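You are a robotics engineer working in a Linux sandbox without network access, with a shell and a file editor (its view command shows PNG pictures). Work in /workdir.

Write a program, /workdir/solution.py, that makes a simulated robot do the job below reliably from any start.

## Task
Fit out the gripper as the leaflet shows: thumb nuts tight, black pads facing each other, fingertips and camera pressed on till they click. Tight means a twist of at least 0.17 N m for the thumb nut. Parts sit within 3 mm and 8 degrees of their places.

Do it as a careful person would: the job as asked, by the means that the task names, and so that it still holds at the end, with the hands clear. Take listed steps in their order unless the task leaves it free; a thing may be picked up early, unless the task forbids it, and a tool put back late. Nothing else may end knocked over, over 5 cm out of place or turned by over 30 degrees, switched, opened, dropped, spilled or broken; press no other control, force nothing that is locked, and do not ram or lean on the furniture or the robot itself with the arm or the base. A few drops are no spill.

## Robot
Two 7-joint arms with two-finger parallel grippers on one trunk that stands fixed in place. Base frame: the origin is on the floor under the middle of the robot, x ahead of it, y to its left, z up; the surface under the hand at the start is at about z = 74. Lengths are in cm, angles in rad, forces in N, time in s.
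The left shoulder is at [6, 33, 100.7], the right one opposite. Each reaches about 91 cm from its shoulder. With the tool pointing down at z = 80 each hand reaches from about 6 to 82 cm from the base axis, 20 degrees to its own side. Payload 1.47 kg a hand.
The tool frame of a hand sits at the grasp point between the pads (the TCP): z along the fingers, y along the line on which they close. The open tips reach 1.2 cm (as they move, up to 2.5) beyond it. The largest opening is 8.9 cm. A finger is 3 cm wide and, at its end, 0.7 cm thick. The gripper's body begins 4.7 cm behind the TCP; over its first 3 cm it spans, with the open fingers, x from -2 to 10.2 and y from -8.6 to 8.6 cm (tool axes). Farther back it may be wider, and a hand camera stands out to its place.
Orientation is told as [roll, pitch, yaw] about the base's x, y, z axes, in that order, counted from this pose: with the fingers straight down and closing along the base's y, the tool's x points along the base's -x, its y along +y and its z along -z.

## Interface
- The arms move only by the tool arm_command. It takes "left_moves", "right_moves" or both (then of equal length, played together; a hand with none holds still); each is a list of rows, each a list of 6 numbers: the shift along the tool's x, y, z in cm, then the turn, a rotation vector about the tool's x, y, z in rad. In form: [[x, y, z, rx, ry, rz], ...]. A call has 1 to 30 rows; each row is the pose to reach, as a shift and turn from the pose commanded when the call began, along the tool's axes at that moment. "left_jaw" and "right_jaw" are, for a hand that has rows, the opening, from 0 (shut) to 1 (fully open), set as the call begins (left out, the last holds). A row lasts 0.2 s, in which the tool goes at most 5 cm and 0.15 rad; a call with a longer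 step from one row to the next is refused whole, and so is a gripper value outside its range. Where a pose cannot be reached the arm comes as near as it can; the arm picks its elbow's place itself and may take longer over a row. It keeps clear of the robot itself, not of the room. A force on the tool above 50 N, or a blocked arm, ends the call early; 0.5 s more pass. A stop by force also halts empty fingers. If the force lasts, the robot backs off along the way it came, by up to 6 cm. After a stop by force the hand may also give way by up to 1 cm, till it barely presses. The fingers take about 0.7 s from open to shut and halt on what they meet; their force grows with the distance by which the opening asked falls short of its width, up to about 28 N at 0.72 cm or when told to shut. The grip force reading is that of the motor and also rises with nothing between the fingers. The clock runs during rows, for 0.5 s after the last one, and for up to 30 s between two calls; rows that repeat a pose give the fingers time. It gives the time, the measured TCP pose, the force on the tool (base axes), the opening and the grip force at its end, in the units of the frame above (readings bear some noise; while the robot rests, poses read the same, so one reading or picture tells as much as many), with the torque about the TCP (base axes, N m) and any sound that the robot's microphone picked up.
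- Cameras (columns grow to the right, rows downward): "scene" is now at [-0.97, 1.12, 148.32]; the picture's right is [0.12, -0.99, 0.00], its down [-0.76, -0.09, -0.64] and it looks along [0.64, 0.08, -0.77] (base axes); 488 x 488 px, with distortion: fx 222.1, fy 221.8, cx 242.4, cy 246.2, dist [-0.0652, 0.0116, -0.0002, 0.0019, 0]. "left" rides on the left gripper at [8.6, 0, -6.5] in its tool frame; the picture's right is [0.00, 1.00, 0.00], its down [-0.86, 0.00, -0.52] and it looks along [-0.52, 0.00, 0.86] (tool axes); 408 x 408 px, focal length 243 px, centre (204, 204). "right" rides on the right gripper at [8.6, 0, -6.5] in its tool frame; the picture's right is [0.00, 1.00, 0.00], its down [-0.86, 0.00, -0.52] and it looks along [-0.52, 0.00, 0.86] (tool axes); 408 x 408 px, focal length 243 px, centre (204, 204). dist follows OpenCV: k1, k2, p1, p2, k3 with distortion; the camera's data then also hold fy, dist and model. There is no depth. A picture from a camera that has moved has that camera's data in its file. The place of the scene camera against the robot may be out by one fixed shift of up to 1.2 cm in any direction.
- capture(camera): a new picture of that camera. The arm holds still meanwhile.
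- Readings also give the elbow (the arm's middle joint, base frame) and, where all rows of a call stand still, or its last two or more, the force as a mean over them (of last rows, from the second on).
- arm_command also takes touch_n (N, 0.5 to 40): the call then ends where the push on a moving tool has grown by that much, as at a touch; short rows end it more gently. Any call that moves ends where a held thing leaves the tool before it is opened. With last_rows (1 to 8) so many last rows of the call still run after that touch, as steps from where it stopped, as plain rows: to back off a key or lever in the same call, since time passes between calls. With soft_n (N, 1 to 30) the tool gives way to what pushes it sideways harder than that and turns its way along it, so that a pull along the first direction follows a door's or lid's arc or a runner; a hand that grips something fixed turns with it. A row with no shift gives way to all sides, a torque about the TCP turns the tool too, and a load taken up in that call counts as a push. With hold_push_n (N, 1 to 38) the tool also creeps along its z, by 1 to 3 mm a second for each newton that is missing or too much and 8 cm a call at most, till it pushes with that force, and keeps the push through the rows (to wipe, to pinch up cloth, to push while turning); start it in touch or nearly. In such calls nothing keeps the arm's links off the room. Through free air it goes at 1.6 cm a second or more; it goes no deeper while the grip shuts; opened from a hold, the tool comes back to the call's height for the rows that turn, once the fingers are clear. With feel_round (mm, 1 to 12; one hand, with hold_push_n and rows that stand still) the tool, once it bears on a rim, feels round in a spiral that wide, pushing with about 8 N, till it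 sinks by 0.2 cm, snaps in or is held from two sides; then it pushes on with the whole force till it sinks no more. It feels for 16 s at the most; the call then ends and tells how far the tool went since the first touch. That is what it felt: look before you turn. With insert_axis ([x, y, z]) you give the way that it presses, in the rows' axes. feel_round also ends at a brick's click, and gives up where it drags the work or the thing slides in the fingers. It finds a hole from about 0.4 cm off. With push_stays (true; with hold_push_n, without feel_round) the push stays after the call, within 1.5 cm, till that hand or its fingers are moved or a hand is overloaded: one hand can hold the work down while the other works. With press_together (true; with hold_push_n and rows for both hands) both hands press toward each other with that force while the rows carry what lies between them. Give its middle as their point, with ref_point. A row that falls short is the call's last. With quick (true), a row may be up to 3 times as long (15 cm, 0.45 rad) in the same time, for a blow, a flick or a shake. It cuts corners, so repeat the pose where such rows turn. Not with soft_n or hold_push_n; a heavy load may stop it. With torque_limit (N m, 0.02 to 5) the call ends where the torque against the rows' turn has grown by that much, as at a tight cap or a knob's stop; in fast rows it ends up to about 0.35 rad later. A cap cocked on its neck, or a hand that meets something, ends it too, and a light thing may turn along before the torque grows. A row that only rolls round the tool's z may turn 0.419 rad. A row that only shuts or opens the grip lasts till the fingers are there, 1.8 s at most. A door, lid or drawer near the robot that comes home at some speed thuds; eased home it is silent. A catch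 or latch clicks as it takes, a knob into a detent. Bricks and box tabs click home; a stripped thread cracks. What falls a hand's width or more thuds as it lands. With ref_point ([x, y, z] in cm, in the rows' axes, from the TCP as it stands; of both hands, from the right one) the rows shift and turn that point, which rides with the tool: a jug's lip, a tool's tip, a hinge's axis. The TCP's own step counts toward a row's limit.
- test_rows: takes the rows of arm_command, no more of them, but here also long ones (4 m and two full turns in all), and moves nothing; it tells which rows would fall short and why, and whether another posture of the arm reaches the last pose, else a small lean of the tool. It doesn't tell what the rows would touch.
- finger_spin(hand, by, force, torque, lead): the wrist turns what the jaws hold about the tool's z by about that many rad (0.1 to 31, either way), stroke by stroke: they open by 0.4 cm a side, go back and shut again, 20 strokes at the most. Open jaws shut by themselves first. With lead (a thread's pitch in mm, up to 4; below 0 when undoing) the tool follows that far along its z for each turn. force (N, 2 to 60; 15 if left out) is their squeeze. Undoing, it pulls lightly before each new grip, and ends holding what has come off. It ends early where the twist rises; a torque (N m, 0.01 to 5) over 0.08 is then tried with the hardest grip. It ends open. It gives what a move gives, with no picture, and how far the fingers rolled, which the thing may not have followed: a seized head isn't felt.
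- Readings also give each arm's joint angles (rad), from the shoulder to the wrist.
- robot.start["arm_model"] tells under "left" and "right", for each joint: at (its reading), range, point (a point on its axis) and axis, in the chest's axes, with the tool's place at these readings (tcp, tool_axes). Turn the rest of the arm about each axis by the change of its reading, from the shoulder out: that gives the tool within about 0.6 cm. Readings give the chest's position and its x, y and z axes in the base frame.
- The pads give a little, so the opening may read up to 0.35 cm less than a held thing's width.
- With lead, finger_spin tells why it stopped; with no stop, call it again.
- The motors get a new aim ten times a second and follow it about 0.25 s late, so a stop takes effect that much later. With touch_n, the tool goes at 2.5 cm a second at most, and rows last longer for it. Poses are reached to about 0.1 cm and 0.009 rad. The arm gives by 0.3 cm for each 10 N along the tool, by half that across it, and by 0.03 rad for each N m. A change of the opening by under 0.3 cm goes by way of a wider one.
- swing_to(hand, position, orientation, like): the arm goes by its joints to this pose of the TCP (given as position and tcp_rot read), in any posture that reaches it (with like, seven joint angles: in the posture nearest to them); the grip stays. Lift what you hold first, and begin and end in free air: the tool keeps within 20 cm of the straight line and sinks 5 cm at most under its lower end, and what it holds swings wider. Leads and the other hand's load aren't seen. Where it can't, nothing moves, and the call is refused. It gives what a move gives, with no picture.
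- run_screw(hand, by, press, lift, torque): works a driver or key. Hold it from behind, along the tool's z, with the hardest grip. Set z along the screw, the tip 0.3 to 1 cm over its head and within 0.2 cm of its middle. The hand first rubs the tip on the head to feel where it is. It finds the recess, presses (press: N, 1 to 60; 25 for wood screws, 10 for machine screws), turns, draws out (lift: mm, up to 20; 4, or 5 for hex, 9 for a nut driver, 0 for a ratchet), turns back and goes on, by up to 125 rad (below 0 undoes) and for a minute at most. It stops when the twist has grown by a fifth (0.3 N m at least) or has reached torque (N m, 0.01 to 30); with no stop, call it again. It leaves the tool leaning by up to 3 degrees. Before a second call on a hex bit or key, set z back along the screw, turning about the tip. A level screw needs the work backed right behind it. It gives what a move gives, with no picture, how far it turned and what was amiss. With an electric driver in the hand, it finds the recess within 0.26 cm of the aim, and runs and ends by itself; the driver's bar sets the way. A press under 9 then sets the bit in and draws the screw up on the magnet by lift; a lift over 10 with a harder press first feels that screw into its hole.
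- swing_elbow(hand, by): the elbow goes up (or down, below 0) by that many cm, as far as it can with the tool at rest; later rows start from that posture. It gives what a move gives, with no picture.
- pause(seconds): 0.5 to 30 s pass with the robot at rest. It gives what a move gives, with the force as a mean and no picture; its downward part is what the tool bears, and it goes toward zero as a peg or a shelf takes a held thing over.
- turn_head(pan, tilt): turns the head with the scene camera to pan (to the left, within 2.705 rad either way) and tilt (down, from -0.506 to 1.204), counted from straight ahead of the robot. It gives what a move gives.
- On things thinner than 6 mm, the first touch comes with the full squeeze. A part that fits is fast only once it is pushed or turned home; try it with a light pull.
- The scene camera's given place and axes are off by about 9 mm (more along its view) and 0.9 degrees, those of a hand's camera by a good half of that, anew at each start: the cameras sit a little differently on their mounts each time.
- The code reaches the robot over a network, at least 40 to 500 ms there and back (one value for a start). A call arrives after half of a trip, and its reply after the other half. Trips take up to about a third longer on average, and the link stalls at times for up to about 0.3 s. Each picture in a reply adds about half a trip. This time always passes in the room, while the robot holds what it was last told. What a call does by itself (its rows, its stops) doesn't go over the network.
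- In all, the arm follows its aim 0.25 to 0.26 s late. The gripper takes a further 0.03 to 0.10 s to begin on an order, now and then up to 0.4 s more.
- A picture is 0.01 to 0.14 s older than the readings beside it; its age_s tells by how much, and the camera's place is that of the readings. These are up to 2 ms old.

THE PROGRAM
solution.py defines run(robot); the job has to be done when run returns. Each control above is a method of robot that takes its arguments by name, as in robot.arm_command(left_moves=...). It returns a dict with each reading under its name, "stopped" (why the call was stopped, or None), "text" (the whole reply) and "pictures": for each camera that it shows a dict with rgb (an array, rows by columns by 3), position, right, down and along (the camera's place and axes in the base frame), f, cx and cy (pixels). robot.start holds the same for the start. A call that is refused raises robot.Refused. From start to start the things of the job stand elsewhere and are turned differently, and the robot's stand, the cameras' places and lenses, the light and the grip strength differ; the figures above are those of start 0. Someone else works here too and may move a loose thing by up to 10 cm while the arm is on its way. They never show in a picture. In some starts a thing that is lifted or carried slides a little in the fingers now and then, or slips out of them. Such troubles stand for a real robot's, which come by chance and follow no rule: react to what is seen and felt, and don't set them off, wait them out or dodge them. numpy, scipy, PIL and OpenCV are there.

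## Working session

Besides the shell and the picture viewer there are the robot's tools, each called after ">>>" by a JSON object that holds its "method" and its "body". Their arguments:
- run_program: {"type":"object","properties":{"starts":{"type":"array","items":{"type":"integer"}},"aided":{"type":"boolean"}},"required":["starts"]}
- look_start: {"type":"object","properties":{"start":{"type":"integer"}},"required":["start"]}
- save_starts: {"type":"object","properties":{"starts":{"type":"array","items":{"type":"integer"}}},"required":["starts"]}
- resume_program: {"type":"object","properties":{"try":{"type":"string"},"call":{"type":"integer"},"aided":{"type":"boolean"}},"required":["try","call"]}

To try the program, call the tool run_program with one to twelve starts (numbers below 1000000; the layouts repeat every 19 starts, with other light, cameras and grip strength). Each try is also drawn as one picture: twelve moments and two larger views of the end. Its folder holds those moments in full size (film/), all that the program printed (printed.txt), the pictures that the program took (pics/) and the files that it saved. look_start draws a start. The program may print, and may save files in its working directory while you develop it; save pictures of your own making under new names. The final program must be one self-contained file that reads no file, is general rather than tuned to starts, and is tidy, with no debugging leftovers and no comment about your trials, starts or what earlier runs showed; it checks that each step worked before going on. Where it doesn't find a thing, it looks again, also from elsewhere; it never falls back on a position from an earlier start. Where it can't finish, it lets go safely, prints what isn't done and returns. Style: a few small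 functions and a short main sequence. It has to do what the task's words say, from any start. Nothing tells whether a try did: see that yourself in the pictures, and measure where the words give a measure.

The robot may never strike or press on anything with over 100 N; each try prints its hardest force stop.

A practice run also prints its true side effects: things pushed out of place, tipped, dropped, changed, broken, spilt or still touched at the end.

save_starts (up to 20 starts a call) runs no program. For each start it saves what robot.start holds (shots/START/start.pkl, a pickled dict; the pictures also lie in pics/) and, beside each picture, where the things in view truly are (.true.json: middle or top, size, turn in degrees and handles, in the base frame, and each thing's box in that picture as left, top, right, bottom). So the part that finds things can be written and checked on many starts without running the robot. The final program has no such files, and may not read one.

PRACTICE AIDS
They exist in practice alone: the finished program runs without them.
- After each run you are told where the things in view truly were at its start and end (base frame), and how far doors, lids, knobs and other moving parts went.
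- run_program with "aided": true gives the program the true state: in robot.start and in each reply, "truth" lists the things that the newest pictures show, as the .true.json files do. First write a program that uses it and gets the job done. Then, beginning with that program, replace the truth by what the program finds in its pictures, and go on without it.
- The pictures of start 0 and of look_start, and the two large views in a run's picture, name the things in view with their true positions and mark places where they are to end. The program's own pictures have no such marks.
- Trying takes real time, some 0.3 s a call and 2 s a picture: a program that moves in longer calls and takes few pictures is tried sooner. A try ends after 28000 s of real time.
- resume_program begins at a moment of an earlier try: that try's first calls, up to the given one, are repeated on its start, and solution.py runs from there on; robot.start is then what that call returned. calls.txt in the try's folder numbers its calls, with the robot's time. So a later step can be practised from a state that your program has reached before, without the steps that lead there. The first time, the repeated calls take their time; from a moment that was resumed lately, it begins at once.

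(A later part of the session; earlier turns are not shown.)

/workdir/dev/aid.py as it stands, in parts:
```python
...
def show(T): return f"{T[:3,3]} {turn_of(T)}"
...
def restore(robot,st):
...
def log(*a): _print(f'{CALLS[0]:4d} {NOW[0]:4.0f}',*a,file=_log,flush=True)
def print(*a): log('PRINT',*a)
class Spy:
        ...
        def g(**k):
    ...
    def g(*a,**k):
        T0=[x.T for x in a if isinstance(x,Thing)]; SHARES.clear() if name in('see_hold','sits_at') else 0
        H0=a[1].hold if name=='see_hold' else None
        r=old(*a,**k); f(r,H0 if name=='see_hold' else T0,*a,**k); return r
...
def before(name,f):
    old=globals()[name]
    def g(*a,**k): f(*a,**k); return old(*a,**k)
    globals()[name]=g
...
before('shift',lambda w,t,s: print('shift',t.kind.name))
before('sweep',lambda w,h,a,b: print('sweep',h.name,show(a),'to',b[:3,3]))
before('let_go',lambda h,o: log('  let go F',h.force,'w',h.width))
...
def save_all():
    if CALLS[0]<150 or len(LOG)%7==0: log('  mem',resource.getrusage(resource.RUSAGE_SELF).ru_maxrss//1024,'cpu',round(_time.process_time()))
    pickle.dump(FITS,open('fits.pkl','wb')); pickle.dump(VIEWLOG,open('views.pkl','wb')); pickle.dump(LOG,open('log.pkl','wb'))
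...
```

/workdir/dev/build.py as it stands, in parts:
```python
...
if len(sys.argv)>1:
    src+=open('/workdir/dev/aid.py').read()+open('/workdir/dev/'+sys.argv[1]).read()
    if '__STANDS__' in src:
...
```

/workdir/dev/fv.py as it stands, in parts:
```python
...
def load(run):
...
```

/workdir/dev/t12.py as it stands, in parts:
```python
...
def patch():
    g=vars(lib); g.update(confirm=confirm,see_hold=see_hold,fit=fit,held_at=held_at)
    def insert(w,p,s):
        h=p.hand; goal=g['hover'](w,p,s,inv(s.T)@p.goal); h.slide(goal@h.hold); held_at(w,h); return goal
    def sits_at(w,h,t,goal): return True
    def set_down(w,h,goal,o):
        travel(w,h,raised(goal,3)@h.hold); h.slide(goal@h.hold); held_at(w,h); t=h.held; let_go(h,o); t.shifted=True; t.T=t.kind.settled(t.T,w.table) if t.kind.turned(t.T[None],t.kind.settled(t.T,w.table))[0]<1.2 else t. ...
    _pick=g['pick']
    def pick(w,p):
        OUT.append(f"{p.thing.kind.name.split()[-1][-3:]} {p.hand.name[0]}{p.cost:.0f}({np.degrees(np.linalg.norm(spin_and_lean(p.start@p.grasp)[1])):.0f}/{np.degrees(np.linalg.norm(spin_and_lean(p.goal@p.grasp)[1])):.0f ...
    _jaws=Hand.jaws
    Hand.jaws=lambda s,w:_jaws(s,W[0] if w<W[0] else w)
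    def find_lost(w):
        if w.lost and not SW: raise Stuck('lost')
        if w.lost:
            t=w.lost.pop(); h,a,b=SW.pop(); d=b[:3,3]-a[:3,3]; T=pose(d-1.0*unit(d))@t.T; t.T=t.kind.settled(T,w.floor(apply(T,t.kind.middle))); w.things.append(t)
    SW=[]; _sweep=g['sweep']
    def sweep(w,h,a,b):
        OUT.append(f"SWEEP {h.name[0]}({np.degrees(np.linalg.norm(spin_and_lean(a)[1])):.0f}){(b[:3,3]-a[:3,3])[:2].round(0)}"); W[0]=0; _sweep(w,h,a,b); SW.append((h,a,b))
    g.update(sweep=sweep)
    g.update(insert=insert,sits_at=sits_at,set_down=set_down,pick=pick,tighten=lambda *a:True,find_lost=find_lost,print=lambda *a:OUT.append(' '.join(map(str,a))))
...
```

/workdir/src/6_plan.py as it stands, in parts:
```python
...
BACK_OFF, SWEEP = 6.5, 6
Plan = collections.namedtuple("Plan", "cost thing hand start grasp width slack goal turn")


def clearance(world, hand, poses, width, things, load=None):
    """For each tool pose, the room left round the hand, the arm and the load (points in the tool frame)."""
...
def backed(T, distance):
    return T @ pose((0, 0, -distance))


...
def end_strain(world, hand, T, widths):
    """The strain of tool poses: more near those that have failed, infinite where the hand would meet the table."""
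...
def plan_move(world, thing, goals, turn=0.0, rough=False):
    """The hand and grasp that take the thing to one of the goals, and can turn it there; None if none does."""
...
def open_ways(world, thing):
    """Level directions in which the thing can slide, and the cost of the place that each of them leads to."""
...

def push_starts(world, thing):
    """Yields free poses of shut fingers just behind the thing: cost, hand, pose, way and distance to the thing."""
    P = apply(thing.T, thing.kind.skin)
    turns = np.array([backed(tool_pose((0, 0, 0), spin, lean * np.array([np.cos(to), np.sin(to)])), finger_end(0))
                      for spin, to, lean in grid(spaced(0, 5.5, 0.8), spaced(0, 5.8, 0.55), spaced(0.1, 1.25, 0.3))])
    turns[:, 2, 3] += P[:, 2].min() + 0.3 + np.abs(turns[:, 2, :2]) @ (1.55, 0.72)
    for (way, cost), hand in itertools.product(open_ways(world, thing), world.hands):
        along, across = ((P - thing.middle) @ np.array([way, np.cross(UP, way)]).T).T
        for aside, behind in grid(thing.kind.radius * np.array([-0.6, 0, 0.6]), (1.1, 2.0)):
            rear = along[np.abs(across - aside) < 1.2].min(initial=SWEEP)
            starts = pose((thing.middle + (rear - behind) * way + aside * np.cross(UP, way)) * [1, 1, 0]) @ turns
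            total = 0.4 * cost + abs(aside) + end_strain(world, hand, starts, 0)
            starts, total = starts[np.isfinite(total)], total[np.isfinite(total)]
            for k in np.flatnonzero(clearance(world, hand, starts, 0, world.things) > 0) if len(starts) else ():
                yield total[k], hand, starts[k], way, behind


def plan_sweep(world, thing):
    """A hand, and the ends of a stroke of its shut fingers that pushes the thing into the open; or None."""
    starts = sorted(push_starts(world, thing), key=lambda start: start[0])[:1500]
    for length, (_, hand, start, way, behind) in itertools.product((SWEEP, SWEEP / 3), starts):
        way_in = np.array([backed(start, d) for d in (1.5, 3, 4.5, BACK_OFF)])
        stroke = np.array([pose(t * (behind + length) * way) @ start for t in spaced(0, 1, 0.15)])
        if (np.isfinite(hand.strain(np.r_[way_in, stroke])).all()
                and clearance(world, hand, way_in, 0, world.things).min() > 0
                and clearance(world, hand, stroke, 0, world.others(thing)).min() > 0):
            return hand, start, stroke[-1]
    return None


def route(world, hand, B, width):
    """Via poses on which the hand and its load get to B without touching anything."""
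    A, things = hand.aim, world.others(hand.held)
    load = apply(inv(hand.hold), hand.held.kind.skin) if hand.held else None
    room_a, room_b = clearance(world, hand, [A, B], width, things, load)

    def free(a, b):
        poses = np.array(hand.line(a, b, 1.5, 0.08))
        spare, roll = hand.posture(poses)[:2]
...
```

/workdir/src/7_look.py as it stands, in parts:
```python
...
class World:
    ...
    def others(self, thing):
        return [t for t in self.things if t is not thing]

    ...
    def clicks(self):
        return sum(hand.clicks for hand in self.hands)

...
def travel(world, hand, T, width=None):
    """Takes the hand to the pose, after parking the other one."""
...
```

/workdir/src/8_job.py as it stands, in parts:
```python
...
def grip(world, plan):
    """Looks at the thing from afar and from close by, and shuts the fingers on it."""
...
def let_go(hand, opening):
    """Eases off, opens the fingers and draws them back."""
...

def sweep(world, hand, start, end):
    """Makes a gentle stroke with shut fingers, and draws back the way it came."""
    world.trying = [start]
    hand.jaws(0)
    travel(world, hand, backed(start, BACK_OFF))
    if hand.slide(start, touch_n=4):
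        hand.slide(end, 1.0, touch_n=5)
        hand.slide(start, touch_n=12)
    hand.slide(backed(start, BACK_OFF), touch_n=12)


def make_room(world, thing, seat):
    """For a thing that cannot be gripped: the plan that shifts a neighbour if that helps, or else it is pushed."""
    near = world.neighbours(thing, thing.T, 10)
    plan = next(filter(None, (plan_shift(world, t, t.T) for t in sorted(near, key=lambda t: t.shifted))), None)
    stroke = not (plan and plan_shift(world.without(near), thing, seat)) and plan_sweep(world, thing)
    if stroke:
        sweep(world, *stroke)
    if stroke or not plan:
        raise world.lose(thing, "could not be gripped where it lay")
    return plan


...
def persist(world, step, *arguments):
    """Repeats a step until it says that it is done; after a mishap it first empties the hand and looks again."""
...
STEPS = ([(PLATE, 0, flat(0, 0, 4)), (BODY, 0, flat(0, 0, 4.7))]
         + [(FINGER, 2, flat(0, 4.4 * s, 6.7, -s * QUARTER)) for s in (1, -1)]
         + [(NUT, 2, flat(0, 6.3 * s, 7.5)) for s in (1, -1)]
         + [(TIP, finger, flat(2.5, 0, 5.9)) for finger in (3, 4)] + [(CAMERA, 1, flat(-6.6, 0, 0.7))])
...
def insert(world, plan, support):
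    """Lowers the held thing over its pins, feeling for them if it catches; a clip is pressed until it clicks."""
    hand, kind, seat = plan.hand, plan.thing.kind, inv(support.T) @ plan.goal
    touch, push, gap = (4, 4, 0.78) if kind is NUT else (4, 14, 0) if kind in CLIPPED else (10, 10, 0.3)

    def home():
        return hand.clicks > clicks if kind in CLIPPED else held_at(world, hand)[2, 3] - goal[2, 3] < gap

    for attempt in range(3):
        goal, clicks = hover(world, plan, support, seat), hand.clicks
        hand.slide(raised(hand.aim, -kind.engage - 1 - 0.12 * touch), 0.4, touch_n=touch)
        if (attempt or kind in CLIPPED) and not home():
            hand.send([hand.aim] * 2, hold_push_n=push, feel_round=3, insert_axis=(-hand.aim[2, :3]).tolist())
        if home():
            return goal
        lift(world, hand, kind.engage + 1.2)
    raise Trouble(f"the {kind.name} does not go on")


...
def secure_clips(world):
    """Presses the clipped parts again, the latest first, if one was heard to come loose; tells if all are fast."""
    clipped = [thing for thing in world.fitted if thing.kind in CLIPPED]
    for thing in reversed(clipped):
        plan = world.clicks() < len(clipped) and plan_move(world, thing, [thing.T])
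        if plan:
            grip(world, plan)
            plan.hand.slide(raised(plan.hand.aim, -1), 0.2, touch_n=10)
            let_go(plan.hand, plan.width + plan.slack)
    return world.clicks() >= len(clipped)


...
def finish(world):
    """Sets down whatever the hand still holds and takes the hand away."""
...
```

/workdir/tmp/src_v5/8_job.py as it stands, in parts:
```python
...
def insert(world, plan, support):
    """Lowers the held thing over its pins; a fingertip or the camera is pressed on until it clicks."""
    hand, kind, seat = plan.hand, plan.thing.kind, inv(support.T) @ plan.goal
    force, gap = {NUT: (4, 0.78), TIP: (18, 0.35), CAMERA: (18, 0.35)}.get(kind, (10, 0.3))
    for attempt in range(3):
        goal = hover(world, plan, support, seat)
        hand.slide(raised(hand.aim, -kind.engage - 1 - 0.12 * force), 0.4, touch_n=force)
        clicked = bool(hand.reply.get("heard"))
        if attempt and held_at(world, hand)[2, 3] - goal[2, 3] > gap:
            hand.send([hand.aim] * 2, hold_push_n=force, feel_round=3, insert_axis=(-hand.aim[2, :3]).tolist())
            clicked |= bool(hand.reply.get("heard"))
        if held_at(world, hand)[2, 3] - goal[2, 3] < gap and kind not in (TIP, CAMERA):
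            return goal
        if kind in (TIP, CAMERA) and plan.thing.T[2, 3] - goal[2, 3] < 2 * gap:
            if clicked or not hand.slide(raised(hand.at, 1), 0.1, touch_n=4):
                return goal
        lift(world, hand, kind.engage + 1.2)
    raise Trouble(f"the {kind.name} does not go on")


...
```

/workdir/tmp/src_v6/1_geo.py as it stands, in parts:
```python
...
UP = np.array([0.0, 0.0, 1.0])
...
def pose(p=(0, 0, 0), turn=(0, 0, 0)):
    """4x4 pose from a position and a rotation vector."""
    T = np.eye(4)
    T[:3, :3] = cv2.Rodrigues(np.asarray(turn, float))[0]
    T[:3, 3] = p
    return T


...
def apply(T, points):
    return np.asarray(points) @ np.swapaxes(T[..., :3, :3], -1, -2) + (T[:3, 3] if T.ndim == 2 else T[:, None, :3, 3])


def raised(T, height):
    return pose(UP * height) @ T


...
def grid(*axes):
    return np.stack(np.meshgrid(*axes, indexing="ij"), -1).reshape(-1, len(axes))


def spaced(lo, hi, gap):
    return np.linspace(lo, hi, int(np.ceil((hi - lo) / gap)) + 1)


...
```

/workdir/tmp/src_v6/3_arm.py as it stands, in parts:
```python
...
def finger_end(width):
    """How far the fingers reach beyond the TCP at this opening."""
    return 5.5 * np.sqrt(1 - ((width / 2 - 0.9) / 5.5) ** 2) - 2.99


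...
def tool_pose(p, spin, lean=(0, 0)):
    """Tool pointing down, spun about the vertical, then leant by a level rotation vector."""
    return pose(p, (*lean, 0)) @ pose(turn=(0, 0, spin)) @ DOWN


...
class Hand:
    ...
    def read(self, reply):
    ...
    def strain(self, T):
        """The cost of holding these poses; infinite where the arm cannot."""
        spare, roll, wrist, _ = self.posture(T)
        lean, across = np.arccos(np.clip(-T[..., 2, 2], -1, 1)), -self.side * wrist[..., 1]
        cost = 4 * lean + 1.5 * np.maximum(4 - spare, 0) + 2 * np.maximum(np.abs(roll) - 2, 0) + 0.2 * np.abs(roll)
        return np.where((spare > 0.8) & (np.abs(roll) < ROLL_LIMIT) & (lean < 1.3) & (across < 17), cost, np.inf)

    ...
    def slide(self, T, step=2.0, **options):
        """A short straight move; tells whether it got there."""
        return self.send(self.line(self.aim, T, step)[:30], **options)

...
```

```bash
cd /workdir; cat dev/cl.py; python3 - <<'E'
import pickle,numpy as np
L=pickle.load(open('runs/035_start92/log.pkl','rb'))
for i,(n,k,r) in enumerate(L):
    c=563+i
    if 583<=c<=588 or 597<=c<=604 or 612<=c<=617:
        print(c,n[:6],{a:(b if 'moves' not in a else np.round(b[-1],2).tolist()) for a,b in k.items()},'\n     t',r['time'],'p',r['left_position'],'rot',r['left_tcp_rot'],'F',r['left_force'],'T',r['left_torque'],'w',r['left_gripper_width'],r['left_finger_force'],r.get('heard'))
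E
```

```text
# cl.py RUN a b : calls a..b in short
import pickle,sys,numpy as np
L=pickle.load(open(sys.argv[1]+'/log.pkl','rb')); off=int(sys.argv[4]) if len(sys.argv)>4 else 0
for i in range(int(sys.argv[2]),int(sys.argv[3])+1):
    n,k,r=L[i-1-off]
    if n=='capture': continue
    h='left' if 'left_moves' in k or k.get('hand')=='left' else 'right'
    kk={a.replace(h+'_',''):((len(b),[round(x,2) for x in b[-1]]) if a.endswith('moves') else round(b,2) if isinstance(b,float) else b) for a,b in k.items()}
    print(i,h[0],str(kk).replace("'",'').replace(', ',' '),r.get(h+'_position'),r.get(h+'_tcp_rot'),'F',r.get(h+'_force'),r.get(h+'_torque'),'w',r.get(h+'_gripper_width'),r.get(h+'_finger_force'),r.get('heard') or '',(r.get('stopped') or '')[:18])
583 arm_co {'left_moves': [-0.03, -0.01, 0.02, 0.01, -0.0, -0.0]} 
     t 1050.5 p [60.03, 1.39, 82.91] rot [-0.003, -0.164, 0.016] F [-0.3, 0.2, -0.6] T [-0.01, -0.01, 0.02] w 4.39 27.8 None
584 arm_co {'touch_n': 4, 'left_moves': [0.39, 0.01, 2.35, -0.0, 0.0, 0.0]} 
     t 1051.8 p [60.13, 1.32, 82.57] rot [-0.003, -0.164, 0.014] F [-0.4, 0.0, -0.6] T [0.02, 0.01, -0.01] w 4.39 27.7 None
585 arm_co {'hold_push_n': 14, 'feel_round': 3, 'insert_axis': [0.16326583067337902, 0.002959741903704959, 0.986577674824641], 'left_moves': [0.0, 0.0, 0.0, 0.0, -0.0, 0.0]} 
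     t 1055.8 p [59.84, 1.53, 81.68] rot [-0.002, -0.176, 0.016] F [-0.6, -0.2, -0.2] T [0.0, -0.1, -0.08] w 4.39 27.5 snap
586 arm_co {'left_moves': [0.0, 0.0, 0.0, 0.0, 0.0, 0.0], 'left_jaw': 0.6974128233970753} 
     t 1056.8 p [59.83, 1.53, 81.67] rot [-0.002, -0.176, 0.016] F [-0.2, 0.1, -0.7] T [0.0, -0.02, 0.0] w 6.23 0.1 None
587 arm_co {'touch_n': 12, 'left_moves': [0.0, -0.0, -6.5, -0.0, 0.0, 0.0]} 
     t 1060.0 p [58.57, 1.51, 87.93] rot [-0.002, -0.178, 0.016] F [0.0, 0.1, 0.2] T [-0.05, 0.01, -0.01] w 6.23 0.0 None
588 arm_co {'left_moves': [0.0, 0.0, 0.0, 0.0, -0.0, -0.0]} 
     t 1060.8 p [58.57, 1.49, 87.91] rot [-0.002, -0.176, 0.016] F [1.0, 0.7, -0.4] T [0.01, 0.0, 0.01] w 6.23 0.0 NoneTraceback (most recent call last):
  File "<stdin>", line 6, in <module>
KeyError: 'time'
```

```bash
cd /workdir; python3 dev/cl.py runs/035_start92 597 604 562;  python3 dev/cl.py runs/035_start92 612 617 562; grep -n -B6 -A2 "pop" runs/026_start84/log.txt | cut -c1-200; grep -l "pop" runs/*/log.txt
```

```text
598 l {moves: (1 [0.18 0.14 1.37 -0.0 -0.0 0.0])} [58.9, 1.44, 86.85] [0.003, -0.176, 0.018] F [0.9, 0.1, 0.4] [0.02, 0.01, 0.0] w 6.22 0.1  
599 l {touch_n: 6 moves: (3 [-0.0 0.0 5.0 0.0 0.0 -0.0])} [59.73, 1.39, 81.88] [0.003, -0.176, 0.018] F [0.7, 0.1, -0.9] [0.0, 0.0, -0.02] w 6.22 0.0  
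600 l {moves: (1 [0.0 0.0 -0.0 0.0 0.0 -0.0]) jaw: 0.27} [59.72, 1.4, 81.94] [0.005, -0.176, 0.018] F [-1.9, 0.4, 1.3] [0.03, 0.05, 0.04] w 4.41 28.1  
601 l {touch_n: 10 moves: (6 [0.18 -0.0 0.98 0.0 0.0 -0.0])} [59.74, 1.38, 81.94] [0.004, -0.176, 0.019] F [-0.2, -0.1, 0.3] [0.0, 0.01, 0.08] w 4.41 28.2  stopped in row 4 (
602 l {moves: (1 [0.0 -0.0 0.0 0.0 0.0 0.0]) jaw: 0.7} [59.84, 1.49, 81.93] [0.004, -0.176, 0.01] F [-0.7, -0.1, 0.7] [-0.01, 0.02, -0.02] w 6.23 0.1 pop 
603 l {touch_n: 12 moves: (4 [0.0 -0.0 -6.5 0.0 0.0 0.0])} [58.61, 1.57, 88.41] [0.004, -0.176, 0.01] F [0.2, -0.4, -0.6] [-0.02, 0.01, 0.05] w 6.23 0.1  
604 l {moves: (2 [-1.05 0.02 -5.91 0.0 0.0 0.0])} [58.71, 1.46, 94.33] [0.004, -0.176, 0.01] F [0.3, -0.9, -0.6] [-0.04, -0.01, -0.03] w 6.23 0.0  
612 l {moves: (1 [-0.06 0.03 1.68 0.01 0.0 0.01])} [67.04, 1.81, 98.5] [-0.009, 0.353, 1.514] F [0.5, -0.2, 0.7] [0.01, 0.0, -0.01] w 4.46 0.0  
613 l {touch_n: 6 moves: (3 [0.0 -0.0 5.0 -0.0 -0.0 0.0])} [66.91, 0.09, 93.81] [-0.009, 0.353, 1.514] F [-0.3, 0.3, 0.3] [0.0, 0.01, 0.05] w 4.46 0.0  
614 l {moves: (1 [0.0 0.0 0.0 0.0 -0.0 -0.0]) jaw: 0.07} [66.88, 0.08, 93.84] [-0.007, 0.353, 1.514] F [-1.0, -0.2, 0.2] [0.01, 0.04, 0.0] w 2.6 27.7  
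615 l {touch_n: 10 moves: (6 [-0.34 0.01 0.94 -0.0 -0.0 -0.0])} [66.91, 0.07, 93.84] [-0.009, 0.356, 1.515] F [-2.1, 0.7, 0.5] [0.03, 0.11, 0.0] w 2.6 28.2  stopped in row 6 (
616 l {moves: (1 [0.0 -0.0 0.0 -0.0 -0.0 0.0]) jaw: 0.49} [66.91, 0.07, 93.83] [-0.009, 0.356, 1.515] F [-0.2, 0.2, 0.2] [-0.03, 0.01, -0.05] w 4.46 0.0  
617 l {touch_n: 12 moves: (4 [-0.0 0.0 -6.5 -0.0 -0.0 -0.0])} [67.04, 2.36, 100.03] [-0.009, 0.356, 1.515] F [-0.4, -0.8, 0.7] [0.01, -0.01, 0.0] w 4.46 0.1  
196- 758 1253    support #119 q=0.64 [-0.02 -0.02 -0.  ] [ 0.    -0.     0.001]
197- 761 1255    hold #120 q 0.93 0.93 moved [-0.01  0.    0.01] [-0.001  0.001  0.   ] w 4.4
198- 761 1255    support #121 q=0.68 [ 0.01  0.06 -0.  ] [-0.    -0.     0.003]
199- 763 1258    arm_co: heard: snap | row 8 (right hand): touch;  F [0.1, 0.5, -0.2] Tz -0.06 w 4.4
200- 764 1259   inserted [-0.03 -0.   -0.01] [ 0.001 -0.005 -0.005]
201- 764 1259   let go F [-2.5 -1.   1.2] w 4.4
202: 766 1260    arm_co: heard: pop F [0.2, -0.6, 0.3] Tz 0.02 w 5.3
203- 769 1264      seat #122 q=0.92 [65.182  1.524 78.703] [-0.002  0.    -3.139]
204- 769 1264      seat #123 q=0.94 [65.178  1.525 78.708] [-0.001  0.    -3.139]
runs/026_start84/log.txt
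runs/028_start85/log.txt
runs/035_start92/log.txt
```

```bash
cd /workdir; python3 dev/cl.py runs/026_start84 762 767; python3 - <<'E'
import pickle,glob,numpy as np
L=pickle.load(open('runs/035_start92/log.pkl','rb'))
print([l for l in L[601-563][2]['text'].split('\n') if not l.startswith(('left','right','chest'))])
print([l for l in L[585-563][2]['text'].split('\n') if not l.startswith(('left','right','chest'))])
# tool motion during the call that opens the fingers, after a touch stop or after feel_round
out={}
for f in sorted(glob.glob('runs/03[04]*/log.pkl')):
    L=pickle.load(open(f,'rb'))
    for (n0,k0,r0),(n1,k1,r1) in zip(L,L[1:]):
        for h in('left','right'):
            if h+'_moves' in k0 and h+'_jaw' in k1 and len(k1[h+'_moves'])==1 and r0['stopped'] and r0[h+'_finger_force']>15 and r1[h+'_finger_force']<5:
                tag='feel' if 'feel_round' in k0 else 'torque' if 'torque_limit' in k0 else 'touch%g'%k0.get('touch_n',0)
                out.setdefault(tag,[]).append(round(float(np.linalg.norm(np.subtract(r1[h+'_position'],r0[h+'_position']))),2))
for t,v in out.items(): print(t,sorted(v))
E
```

```text
762 r {moves: (1 [0.04 0.0 0.01 0.0 -0.0 -0.0])} [65.01, 1.5, 83.33] [-0.003, -0.159, 0.005] F [-0.2, 0.1, -0.8] [-0.03, 0.04, 0.0] w 4.4 28.0  
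763 r {touch_n: 18 moves: (11 [0.66 0.02 4.01 -0.0 0.0 0.0])} [64.91, 1.51, 81.98] [-0.002, -0.169, 0.001] F [0.1, 0.5, -0.2] [0.04, 0.0, -0.06] w 4.4 28.3 snap stopped in row 8 (
764 r {moves: (3 [0.0 0.0 0.0 0.0 -0.0 -0.0])} [64.91, 1.51, 81.98] [-0.002, -0.167, 0.001] F [-2.5, -1.0, 1.2] [-0.01, -0.05, -0.07] w 4.4 27.5  
765 r {moves: (1 [0.0 0.0 0.0 -0.0 0.0 -0.0])} [64.93, 1.52, 81.97] [-0.002, -0.163, 0.002] F [-3.2, -1.0, 0.7] [0.03, -0.2, -0.04] w 4.4 27.6  
766 r {moves: (1 [0.0 0.0 0.0 0.0 0.0 0.0]) jaw: 0.6} [64.97, 1.51, 81.89] [-0.002, -0.162, 0.011] F [0.2, -0.6, 0.3] [-0.02, 0.0, 0.02] w 5.3 0.0 pop 
767 r {touch_n: 12 moves: (4 [0.0 0.0 -6.5 -0.0 0.0 -0.0])} [64.03, 1.49, 88.37] [-0.002, -0.164, 0.011] F [-0.1, 0.3, -0.1] [0.04, 0.01, -0.03] w 5.3 0.1  
['time: 1082.3', 'head pan, tilt: [0.009, 0.904]', "stopped in row 4 (left hand): the force on the tool changed by as much as was asked; the commanded pose now lies on the row's line, as far along as the tool got"]
['time: 1055.8', 'the left tool went since the first touch: [-0.33, 0.21, -0.89]', 'head pan, tilt: [0.009, 0.904]', 'heard: snap', 'stopped in row 2 (left hand): it sank and bears again, or is held from two sides; the commanded pose is now the measured one']
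torque [0.0, 0.0, 0.0, 0.0, 0.0, 0.0, 0.01, 0.01, 0.01, 0.01, 0.01, 0.01, 0.01, 0.01, 0.01, 0.01, 0.02, 0.07]
feel [0.0, 0.0, 0.0, 0.0, 0.01, 0.01, 0.01, 0.01, 0.01, 0.01, 0.01, 0.01, 0.01, 0.01, 0.01, 0.02, 0.02, 0.02, 0.02, 0.03, 0.05, 0.07, 0.12, 0.14]
touch3 [0.01]
touch4 [0.01, 0.12, 0.12]
```

```bash
cd /workdir; python3 - <<'E'
def sub(f,a,b):
    s=open(f).read(); assert s.count(a)==1,(f,a,s.count(a)); open(f,'w').write(s.replace(a,b))
s=open('src/6_plan.py').read()
a=s.index('def push_starts('); b=s.index('def route(')
s=s[:a]+'''def fingertip_poses(leans):
    """Tool poses with the end of the shut fingers at the origin, and the lowest point of that end in each."""
    ends = np.array([tool_pose((0, 0, 0), spin, lean * np.array([np.cos(to), np.sin(to)]))
                     for spin, to, lean in grid(spaced(0, 5.5, 0.8), spaced(0, 5.8, 0.55), leans)])
    lowest = np.einsum("kij,kj->ki", ends[:, :3, :2], -np.tanh(30 * ends[:, 2, :2]) * (1.55, 0.72))
    return backed(ends, finger_end(0)), lowest


def stroke_is_free(world, hand, thing, start, shift):
    """Whether shut fingers can come to the start and shift from there, touching only the thing."""
    way_in = np.array([backed(start, d) for d in (1.5, 3, 4.5, BACK_OFF)])
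    stroke = np.array([pose(t * shift) @ start for t in spaced(0, 1, 0.15)])
    return (np.isfinite(hand.strain(np.r_[way_in, stroke])).all()
            and clearance(world, hand, way_in, 0, world.things).min() > 0
            and clearance(world, hand, stroke, 0, world.others(thing)).min() > 0)


def push_starts(world, thing):
    """Yields free poses of shut fingers just behind the thing: cost, hand, pose, way and distance to the thing."""
    P, (turns, lowest) = apply(thing.T, thing.kind.skin), fingertip_poses(spaced(0.1, 1.25, 0.3))
    turns[:, 2, 3] += P[:, 2].min() + 0.3 - lowest[:, 2]
    for (way, cost), hand in itertools.product(open_ways(world, thing), world.hands):
        along, across = ((P - thing.middle) @ np.array([way, np.cross(UP, way)]).T).T
        for aside, behind in grid(thing.kind.radius * np.array([-0.6, 0, 0.6]), (1.1, 2.0)):
            rear = along[np.abs(across - aside) < 1.2].min(initial=SWEEP)
            starts = pose((thing.middle + (rear - behind) * way + aside * np.cross(UP, way)) * [1, 1, 0]) @ turns
            total = 0.4 * cost + abs(aside) + end_strain(world, hand, starts, 0)
            starts, total = starts[np.isfinite(total)], total[np.isfinite(total)]
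            for k in np.flatnonzero(clearance(world, hand, starts, 0, world.things) > 0) if len(starts) else ():
                yield total[k], hand, starts[k], way, behind


def plan_push(world, thing):
    """The stroke that pushes the thing into the open, or None."""
    starts = sorted(push_starts(world, thing), key=lambda start: start[0])[:1500]
    for length, (_, hand, start, way, behind) in itertools.product((SWEEP, SWEEP / 3), starts):
        if stroke_is_free(world, hand, thing, start, (behind + length) * way):
            return Stroke(hand, start, (behind + length) * way, 5)
    return None


def plan_press(world, thing):
    """The stroke that presses down on the middle of the thing's top, or None."""
    starts, lowest = fingertip_poses(spaced(0.1, 0.7, 0.15))
    starts[:, :3, 3] += apply(thing.T, UP * (thing.kind.bounds.hi[2] + 0.7)) - lowest
    ranked = [(cost, hand, start) for hand in world.hands
              for cost, start in zip(end_strain(world, hand, starts, 0), starts) if np.isfinite(cost)]
    for _, hand, start in sorted(ranked, key=lambda r: r[0]):
        if stroke_is_free(world, hand, thing, start, -UP):
            return Stroke(hand, start, -2 * UP, 12)
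    return None


'''+s[b:]
s=s.replace('''slack goal turn")
''','''slack goal turn")
Stroke = collections.namedtuple("Stroke", "hand start shift force")
''')
open('src/6_plan.py','w').write(s)
s=open('src/8_job.py').read()
a=s.index('def sweep('); b=s.index('def make_room(')
s=s[:a]+'''def push(world, stroke):
    """Makes a gentle stroke with shut fingers, and draws back the way it came."""
    hand, start = stroke.hand, stroke.start
    world.trying = [start]
    travel(world, hand, backed(start, BACK_OFF), 0)
    if hand.slide(start, touch_n=4):
        hand.slide(pose(stroke.shift) @ start, np.linalg.norm(stroke.shift) / 7, touch_n=stroke.force)
        hand.slide(start, touch_n=12)
    hand.slide(backed(start, BACK_OFF), touch_n=12)


'''+s[b:]
s=s.replace("plan_sweep(world, thing)","plan_push(world, thing)").replace("sweep(world, *stroke)","push(world, stroke)")
s=s.replace('''        plan = world.clicks() < len(clipped) and plan_move(world, thing, [thing.T])
        if plan:
            grip(world, plan)
            plan.hand.slide(raised(plan.hand.aim, -1), 0.2, touch_n=10)
            let_go(plan.hand, plan.width + plan.slack)
''','''        stroke = world.clicks() < len(clipped) and plan_press(world, thing)
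        if stroke:
            push(world, stroke)
''')
s=s.replace("touch, push, gap = (4","touch, force, gap = (4").replace("hold_push_n=push,","hold_push_n=force,")
open('src/8_job.py','w').write(s)
sub('dev/aid.py',"before('sweep',lambda w,h,a,b: print('sweep',h.name,show(a),'to',b[:3,3]))","before('push',lambda w,s: print('push',s.hand.name,show(s.start),'z',s.start[:3,2],'by',s.shift))")
s=open('dev/t12.py').read()
s=s.replace("_sweep=g['sweep']","_sweep=g['push']").replace("def sweep(w,h,a,b):\n","def sweep(w,s):\n        h,a=s.hand,s.start; b=pose(s.shift)@a\n").replace("_sweep(w,h,a,b)","_sweep(w,s)").replace("g.update(sweep=sweep)","g.update(push=sweep)")
open('dev/t12.py','w').write(s)
E
cat > dev/x4.py <<'E'
ST=__STATE__
def regrip(world,thing):
    plan=plan_move(world, thing, [thing.T]); grip(world, plan)
    plan.hand.slide(raised(plan.hand.aim, -1), 0.2, touch_n=10); let_go(plan.hand, plan.width + plan.slack)
def run(robot):
    world=restore(Spy(robot,ST),ST)
    try:
        kind,support,seat=STEPS[-1]; persist(world, fit_part, kind, world.fitted[support], seat)
        cam=world.fitted[-1]
        for k in range(5):
            regrip(world,cam); log('REGRIP',k,world.clicks())
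            if world.clicks()<3: log('SECURE',secure_clips(world),world.clicks())
        for t in world.fitted[-3:]+[cam]*2: push(world,plan_press(world,t)); log('PRESS',t.kind.name,world.clicks())
    except (Trouble,Stuck) as t: print('Stopped',t)
    finally: save_all()
    finish(world)
E
python3 dev/build.py x4.py runs/034_start92/state_562.pkl
```

```text
call 562
```

>>> {"method": "resume_program", "body": {"try": "034_start92", "call": 562}}

```text
start 92: the program ran to its end; ended at 1284 s after 144 calls; force stops 0; side effects: none; picture: runs/036_start92/film.png
truly, at the start (base frame, cm): camera plate middle [51.1, 20.2, 74.8], turned -178.0 degrees; gripper body middle [68.9, 30.3, 78.1], turned -160.0 degrees; gripper finger middle [71.6, -13.0, 77.6], turned 95.0 degrees; gripper finger middle [57.3, -29.8, 77.6], turned -76.0 degrees; thumb nut middle [56.0, 6.6, 74.7], turned 111.0 degrees; fingertip middle [46.8, -24.1, 75.4], turned 157.0 degrees; thumb nut middle [64.7, -13.5, 74.7], turned -42.0 degrees; fingertip middle [52.9, -7.4, 75.4], turned 24.0 degrees; wrist camera middle [44.7, -12.2, 75.4], turned -38.0 degrees; plate rest middle [58.8, 18.5, 74.7], turned -90.0 degrees
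truly, at the end (base frame, cm): camera plate middle [63.8, 1.4, 78.8], turned -89.0 degrees; gripper body middle [66.8, 1.5, 82.8], turned 89.0 degrees; gripper finger middle [66.9, 5.9, 89.0], turned 89.0 degrees; gripper finger middle [66.8, -3.0, 89.0], turned -92.0 degrees; thumb nut middle [66.9, 7.8, 86.9], turned 58.0 degrees; fingertip middle [66.9, -0.3, 92.6], turned -92.0 degrees; thumb nut middle [66.7, -4.8, 86.9], turned 18.0 degrees; fingertip middle [66.8, 3.3, 92.6], turned 88.0 degrees; wrist camera middle [60.2, 1.4, 80.1], turned -89.0 degrees; plate rest middle [58.8, 18.5, 74.7], turned -90.0 degrees
```

```bash
cd /workdir; grep -vE "seat #|== state|mem|refit|hold|support" runs/036_start92/log.txt | cut -c1-200
```

```text
 563 1016  pick wrist camera cost 4.9 left w4.4+1.8 turn 0 from [ 44.7 -12.2  75.4] G[0.2 0.  2.9] pick 52/10 place -0/10 rest 0>0 to [60.2  1.5 80.1] z[-0.  0.  1.]
 584 1052    arm_co: row 3 (left hand): touch;  F [-0.3, 0.3, 0.2] Tz 0.0 w 4.4
 585 1056    arm_co: the left tool went since the first touch: [-0.23, 0.06, -0.89] | heard: snap | row 2 (left hand): it sank and bears again, or is held from two sides;  F [-0.2, 0.0, 0.4] Tz -0.03 
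 585 1056   inserted [-0.14  0.01  0.05] [ 0.003 -0.011  0.008]
 585 1056   let go F [-0.2  0.   0.4] w 4.4
 589 1061   seated [60.249  1.36  78.691] [ 0.    -0.    -3.127]
 589 1061  pick wrist camera cost 6.1 left w4.4+1.8 turn 0.0 from [60.2  1.4 80.1] G[0.2 0.  2.9] pick 1/10 place 1/10 rest 0>0 to [60.2  1.4 80.1] z[-0.  0.  1.]
 601 1083    arm_co: row 4 (left hand): touch;  F [0.7, 0.0, 0.4] Tz 0.0 w 4.42
 601 1083   let go F [0.7 0.  0.4] w 4.42
 603 1087 REGRIP 0 3
 603 1087  pick wrist camera cost 6.1 left w4.4+1.8 turn 0.0 from [60.1  1.4 80.2] G[0.2 0.  2.9] pick 1/10 place 1/10 rest 0>0 to [60.1  1.4 80.2] z[-0. -0.  1.]
 614 1109    arm_co: row 4 (left hand): touch;  F [0.5, -0.2, 0.4] Tz 0.0 w 4.39
 614 1109   let go F [ 0.5 -0.2  0.4] w 4.39
 616 1113 REGRIP 1 3
 616 1113  pick wrist camera cost 6.1 left w4.4+1.8 turn 0.0 from [60.1  1.4 80.2] G[0.2 0.  2.9] pick 1/10 place 1/10 rest 0>0 to [60.1  1.4 80.2] z[ 0. -0.  1.]
 627 1134    arm_co: row 5 (left hand): touch;  F [-0.2, 0.0, -0.1] Tz 0.05 w 4.38
 627 1134   let go F [-0.2  0.  -0.1] w 4.38
 629 1138 REGRIP 2 3
 629 1138  pick wrist camera cost 6.2 left w4.4+1.8 turn 0.0 from [60.1  1.5 80.2] G[0.2 0.  2.9] pick 0/10 place 0/10 rest 0>0 to [60.1  1.5 80.2] z[ 0. -0.  1.]
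 640 1158    arm_co: row 5 (left hand): touch;  F [0.1, -0.3, -0.1] Tz -0.01 w 4.37
 640 1158   let go F [ 0.1 -0.3 -0.1] w 4.37
 642 1162 REGRIP 3 3
 642 1162  pick wrist camera cost 6.2 left w4.4+1.8 turn 0.0 from [60.1  1.4 80.2] G[0.2 0.  2.9] pick 1/10 place 1/10 rest 0>0 to [60.1  1.4 80.2] z[-0. -0.  1.]
 653 1185    arm_co: row 6 (left hand): touch;  F [-1.0, 0.9, -0.1] Tz 0.11 w 4.4
 653 1185   let go F [-1.   0.9 -0.1] w 4.4
 655 1189 REGRIP 4 3
 655 1189 PRINT push left [67.792  2.825 97.582] [-2.79   1.154 -0.346] z [ 0.247  0.008 -0.969] by [-0. -0. -2.]
 659 1201    arm_co: row 8 (left hand): touch;  F [-0.4, -0.1, 0.5] Tz 0.02 w 0.01
 661 1205 PRESS fingertip 3
 661 1205 PRINT push right [67.825  0.138 97.601] [2.801 1.163 0.357] z [ 0.247  0.008 -0.969] by [-0. -0. -2.]
 678 1233    arm_co: row 8 (right hand): touch;  F [-0.7, -0.5, 1.3] Tz 0.02 w 0.0
 680 1237 PRESS fingertip 3
 680 1237 PRINT push right [59.253  0.424 84.952] [2.673 1.11  0.056] z [ 0.129 -0.211 -0.969] by [-0. -0. -2.]
 683 1245    arm_co: row 8 (right hand): touch;  F [-0.3, -0.1, 0.6] Tz 0.01 w 0.0
 685 1249 PRESS wrist camera 3
 685 1249 PRINT push right [59.253  0.424 84.952] [2.673 1.11  0.056] z [ 0.129 -0.211 -0.969] by [-0. -0. -2.]
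 688 1256    arm_co: row 8 (right hand): touch;  F [-0.3, -1.1, 0.7] Tz -0.02 w 0.0
 690 1260 PRESS wrist camera 3
 690 1260 PRINT push right [59.253  0.424 84.952] [2.673 1.11  0.056] z [ 0.129 -0.211 -0.969] by [-0. -0. -2.]
 693 1267    arm_co: row 8 (right hand): touch;  F [-0.6, -0.2, 0.5] Tz 0.01 w 0.0
 695 1271 PRESS wrist camera 3
```

```bash
cd /workdir; ls; ls src dev; wc -l src/*.py; awk 'length>120' src/*.py | head; cat dev/build.py
```

```text
dev
pics
runs
shots
solution.py
src
start0
tmp
dev:
aid.py
base.py
build.py
cl.py
crop.py
drop.py
ds.py
e1.py
e2.py
e3.py
e4.py
e5.py
e6.py
e7.py
e8.py
e9.py
ev.py
ev2.py
f1.py
f2.py
f3.py
f4.py
f5.py
f6.py
full.py
fv.py
geo.py
hand0.py
jl.py
lf.py
lib.py
mont.py
mot.py
off.py
par.sh
res.py
shape.py
sm.sh
t1.py
t10.py
t11.py
t12.py
t13.py
t14.py
t15.py
t16.py
t17.py
t18.py
t19.py
t2.py
t20.py
t21.py
t22.py
t23.py
t24.py
t25.py
t26.py
t27.py
t28.py
t29.py
t3.py
t30.py
t4.py
t5.py
t6.py
t7.py
t8.py
t9.py
top.py
tri.py
x1.py
x2.py
x3.py
x4.py

src:
1_geo.py
2_parts.py
3_arm.py
4_vision.py
5_find.py
6_plan.py
7_look.py
8_job.py
  184 src/1_geo.py
  153 src/2_parts.py
  196 src/3_arm.py
  151 src/4_vision.py
  194 src/5_find.py
  287 src/6_plan.py
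  221 src/7_look.py
  346 src/8_job.py
 1732 total
import sys,glob,pickle,json,base64
src=''.join(open(f).read() for f in sorted(glob.glob('/workdir/src/[0-9]*.py')))
if len(sys.argv)>1:
    src+=open('/workdir/dev/aid.py').read()+open('/workdir/dev/'+sys.argv[1]).read()
    if '__STANDS__' in src:
        st=pickle.load(open('/workdir/tmp/stands.pkl','rb')); d={}
        for s in range(19):
            t=[t for t in json.load(open(f'/workdir/shots/{s}/pics/000_scene.true.json'))['things'] if t['name']=='camera plate']
            t=t or [t for t in json.load(open(f'/workdir/shots/{s}/pics/000_left.true.json'))['things'] if t['name']=='camera plate']
            t=t[0]; d[(t['centre'][0],t['centre'][1],t['yaw'],s)]=(round(float(st[s]['x']),1),round(float(st[s]['y']),1))
        src=src.replace('__STANDS__',repr(d))
    src=src.replace('__N__',sys.argv[3] if len(sys.argv)>3 else '9')
    if len(sys.argv)>2:
        b=open(sys.argv[2],'rb').read(); src=src.replace('__STATE__','pickle.loads(base64.b64decode(%r))'%base64.b64encode(b)); print('call',pickle.loads(b)['call'])
else: src=src.rstrip()+'\n'
compile(src,'s','exec'); open('/workdir/solution.py','w').write(src)
```

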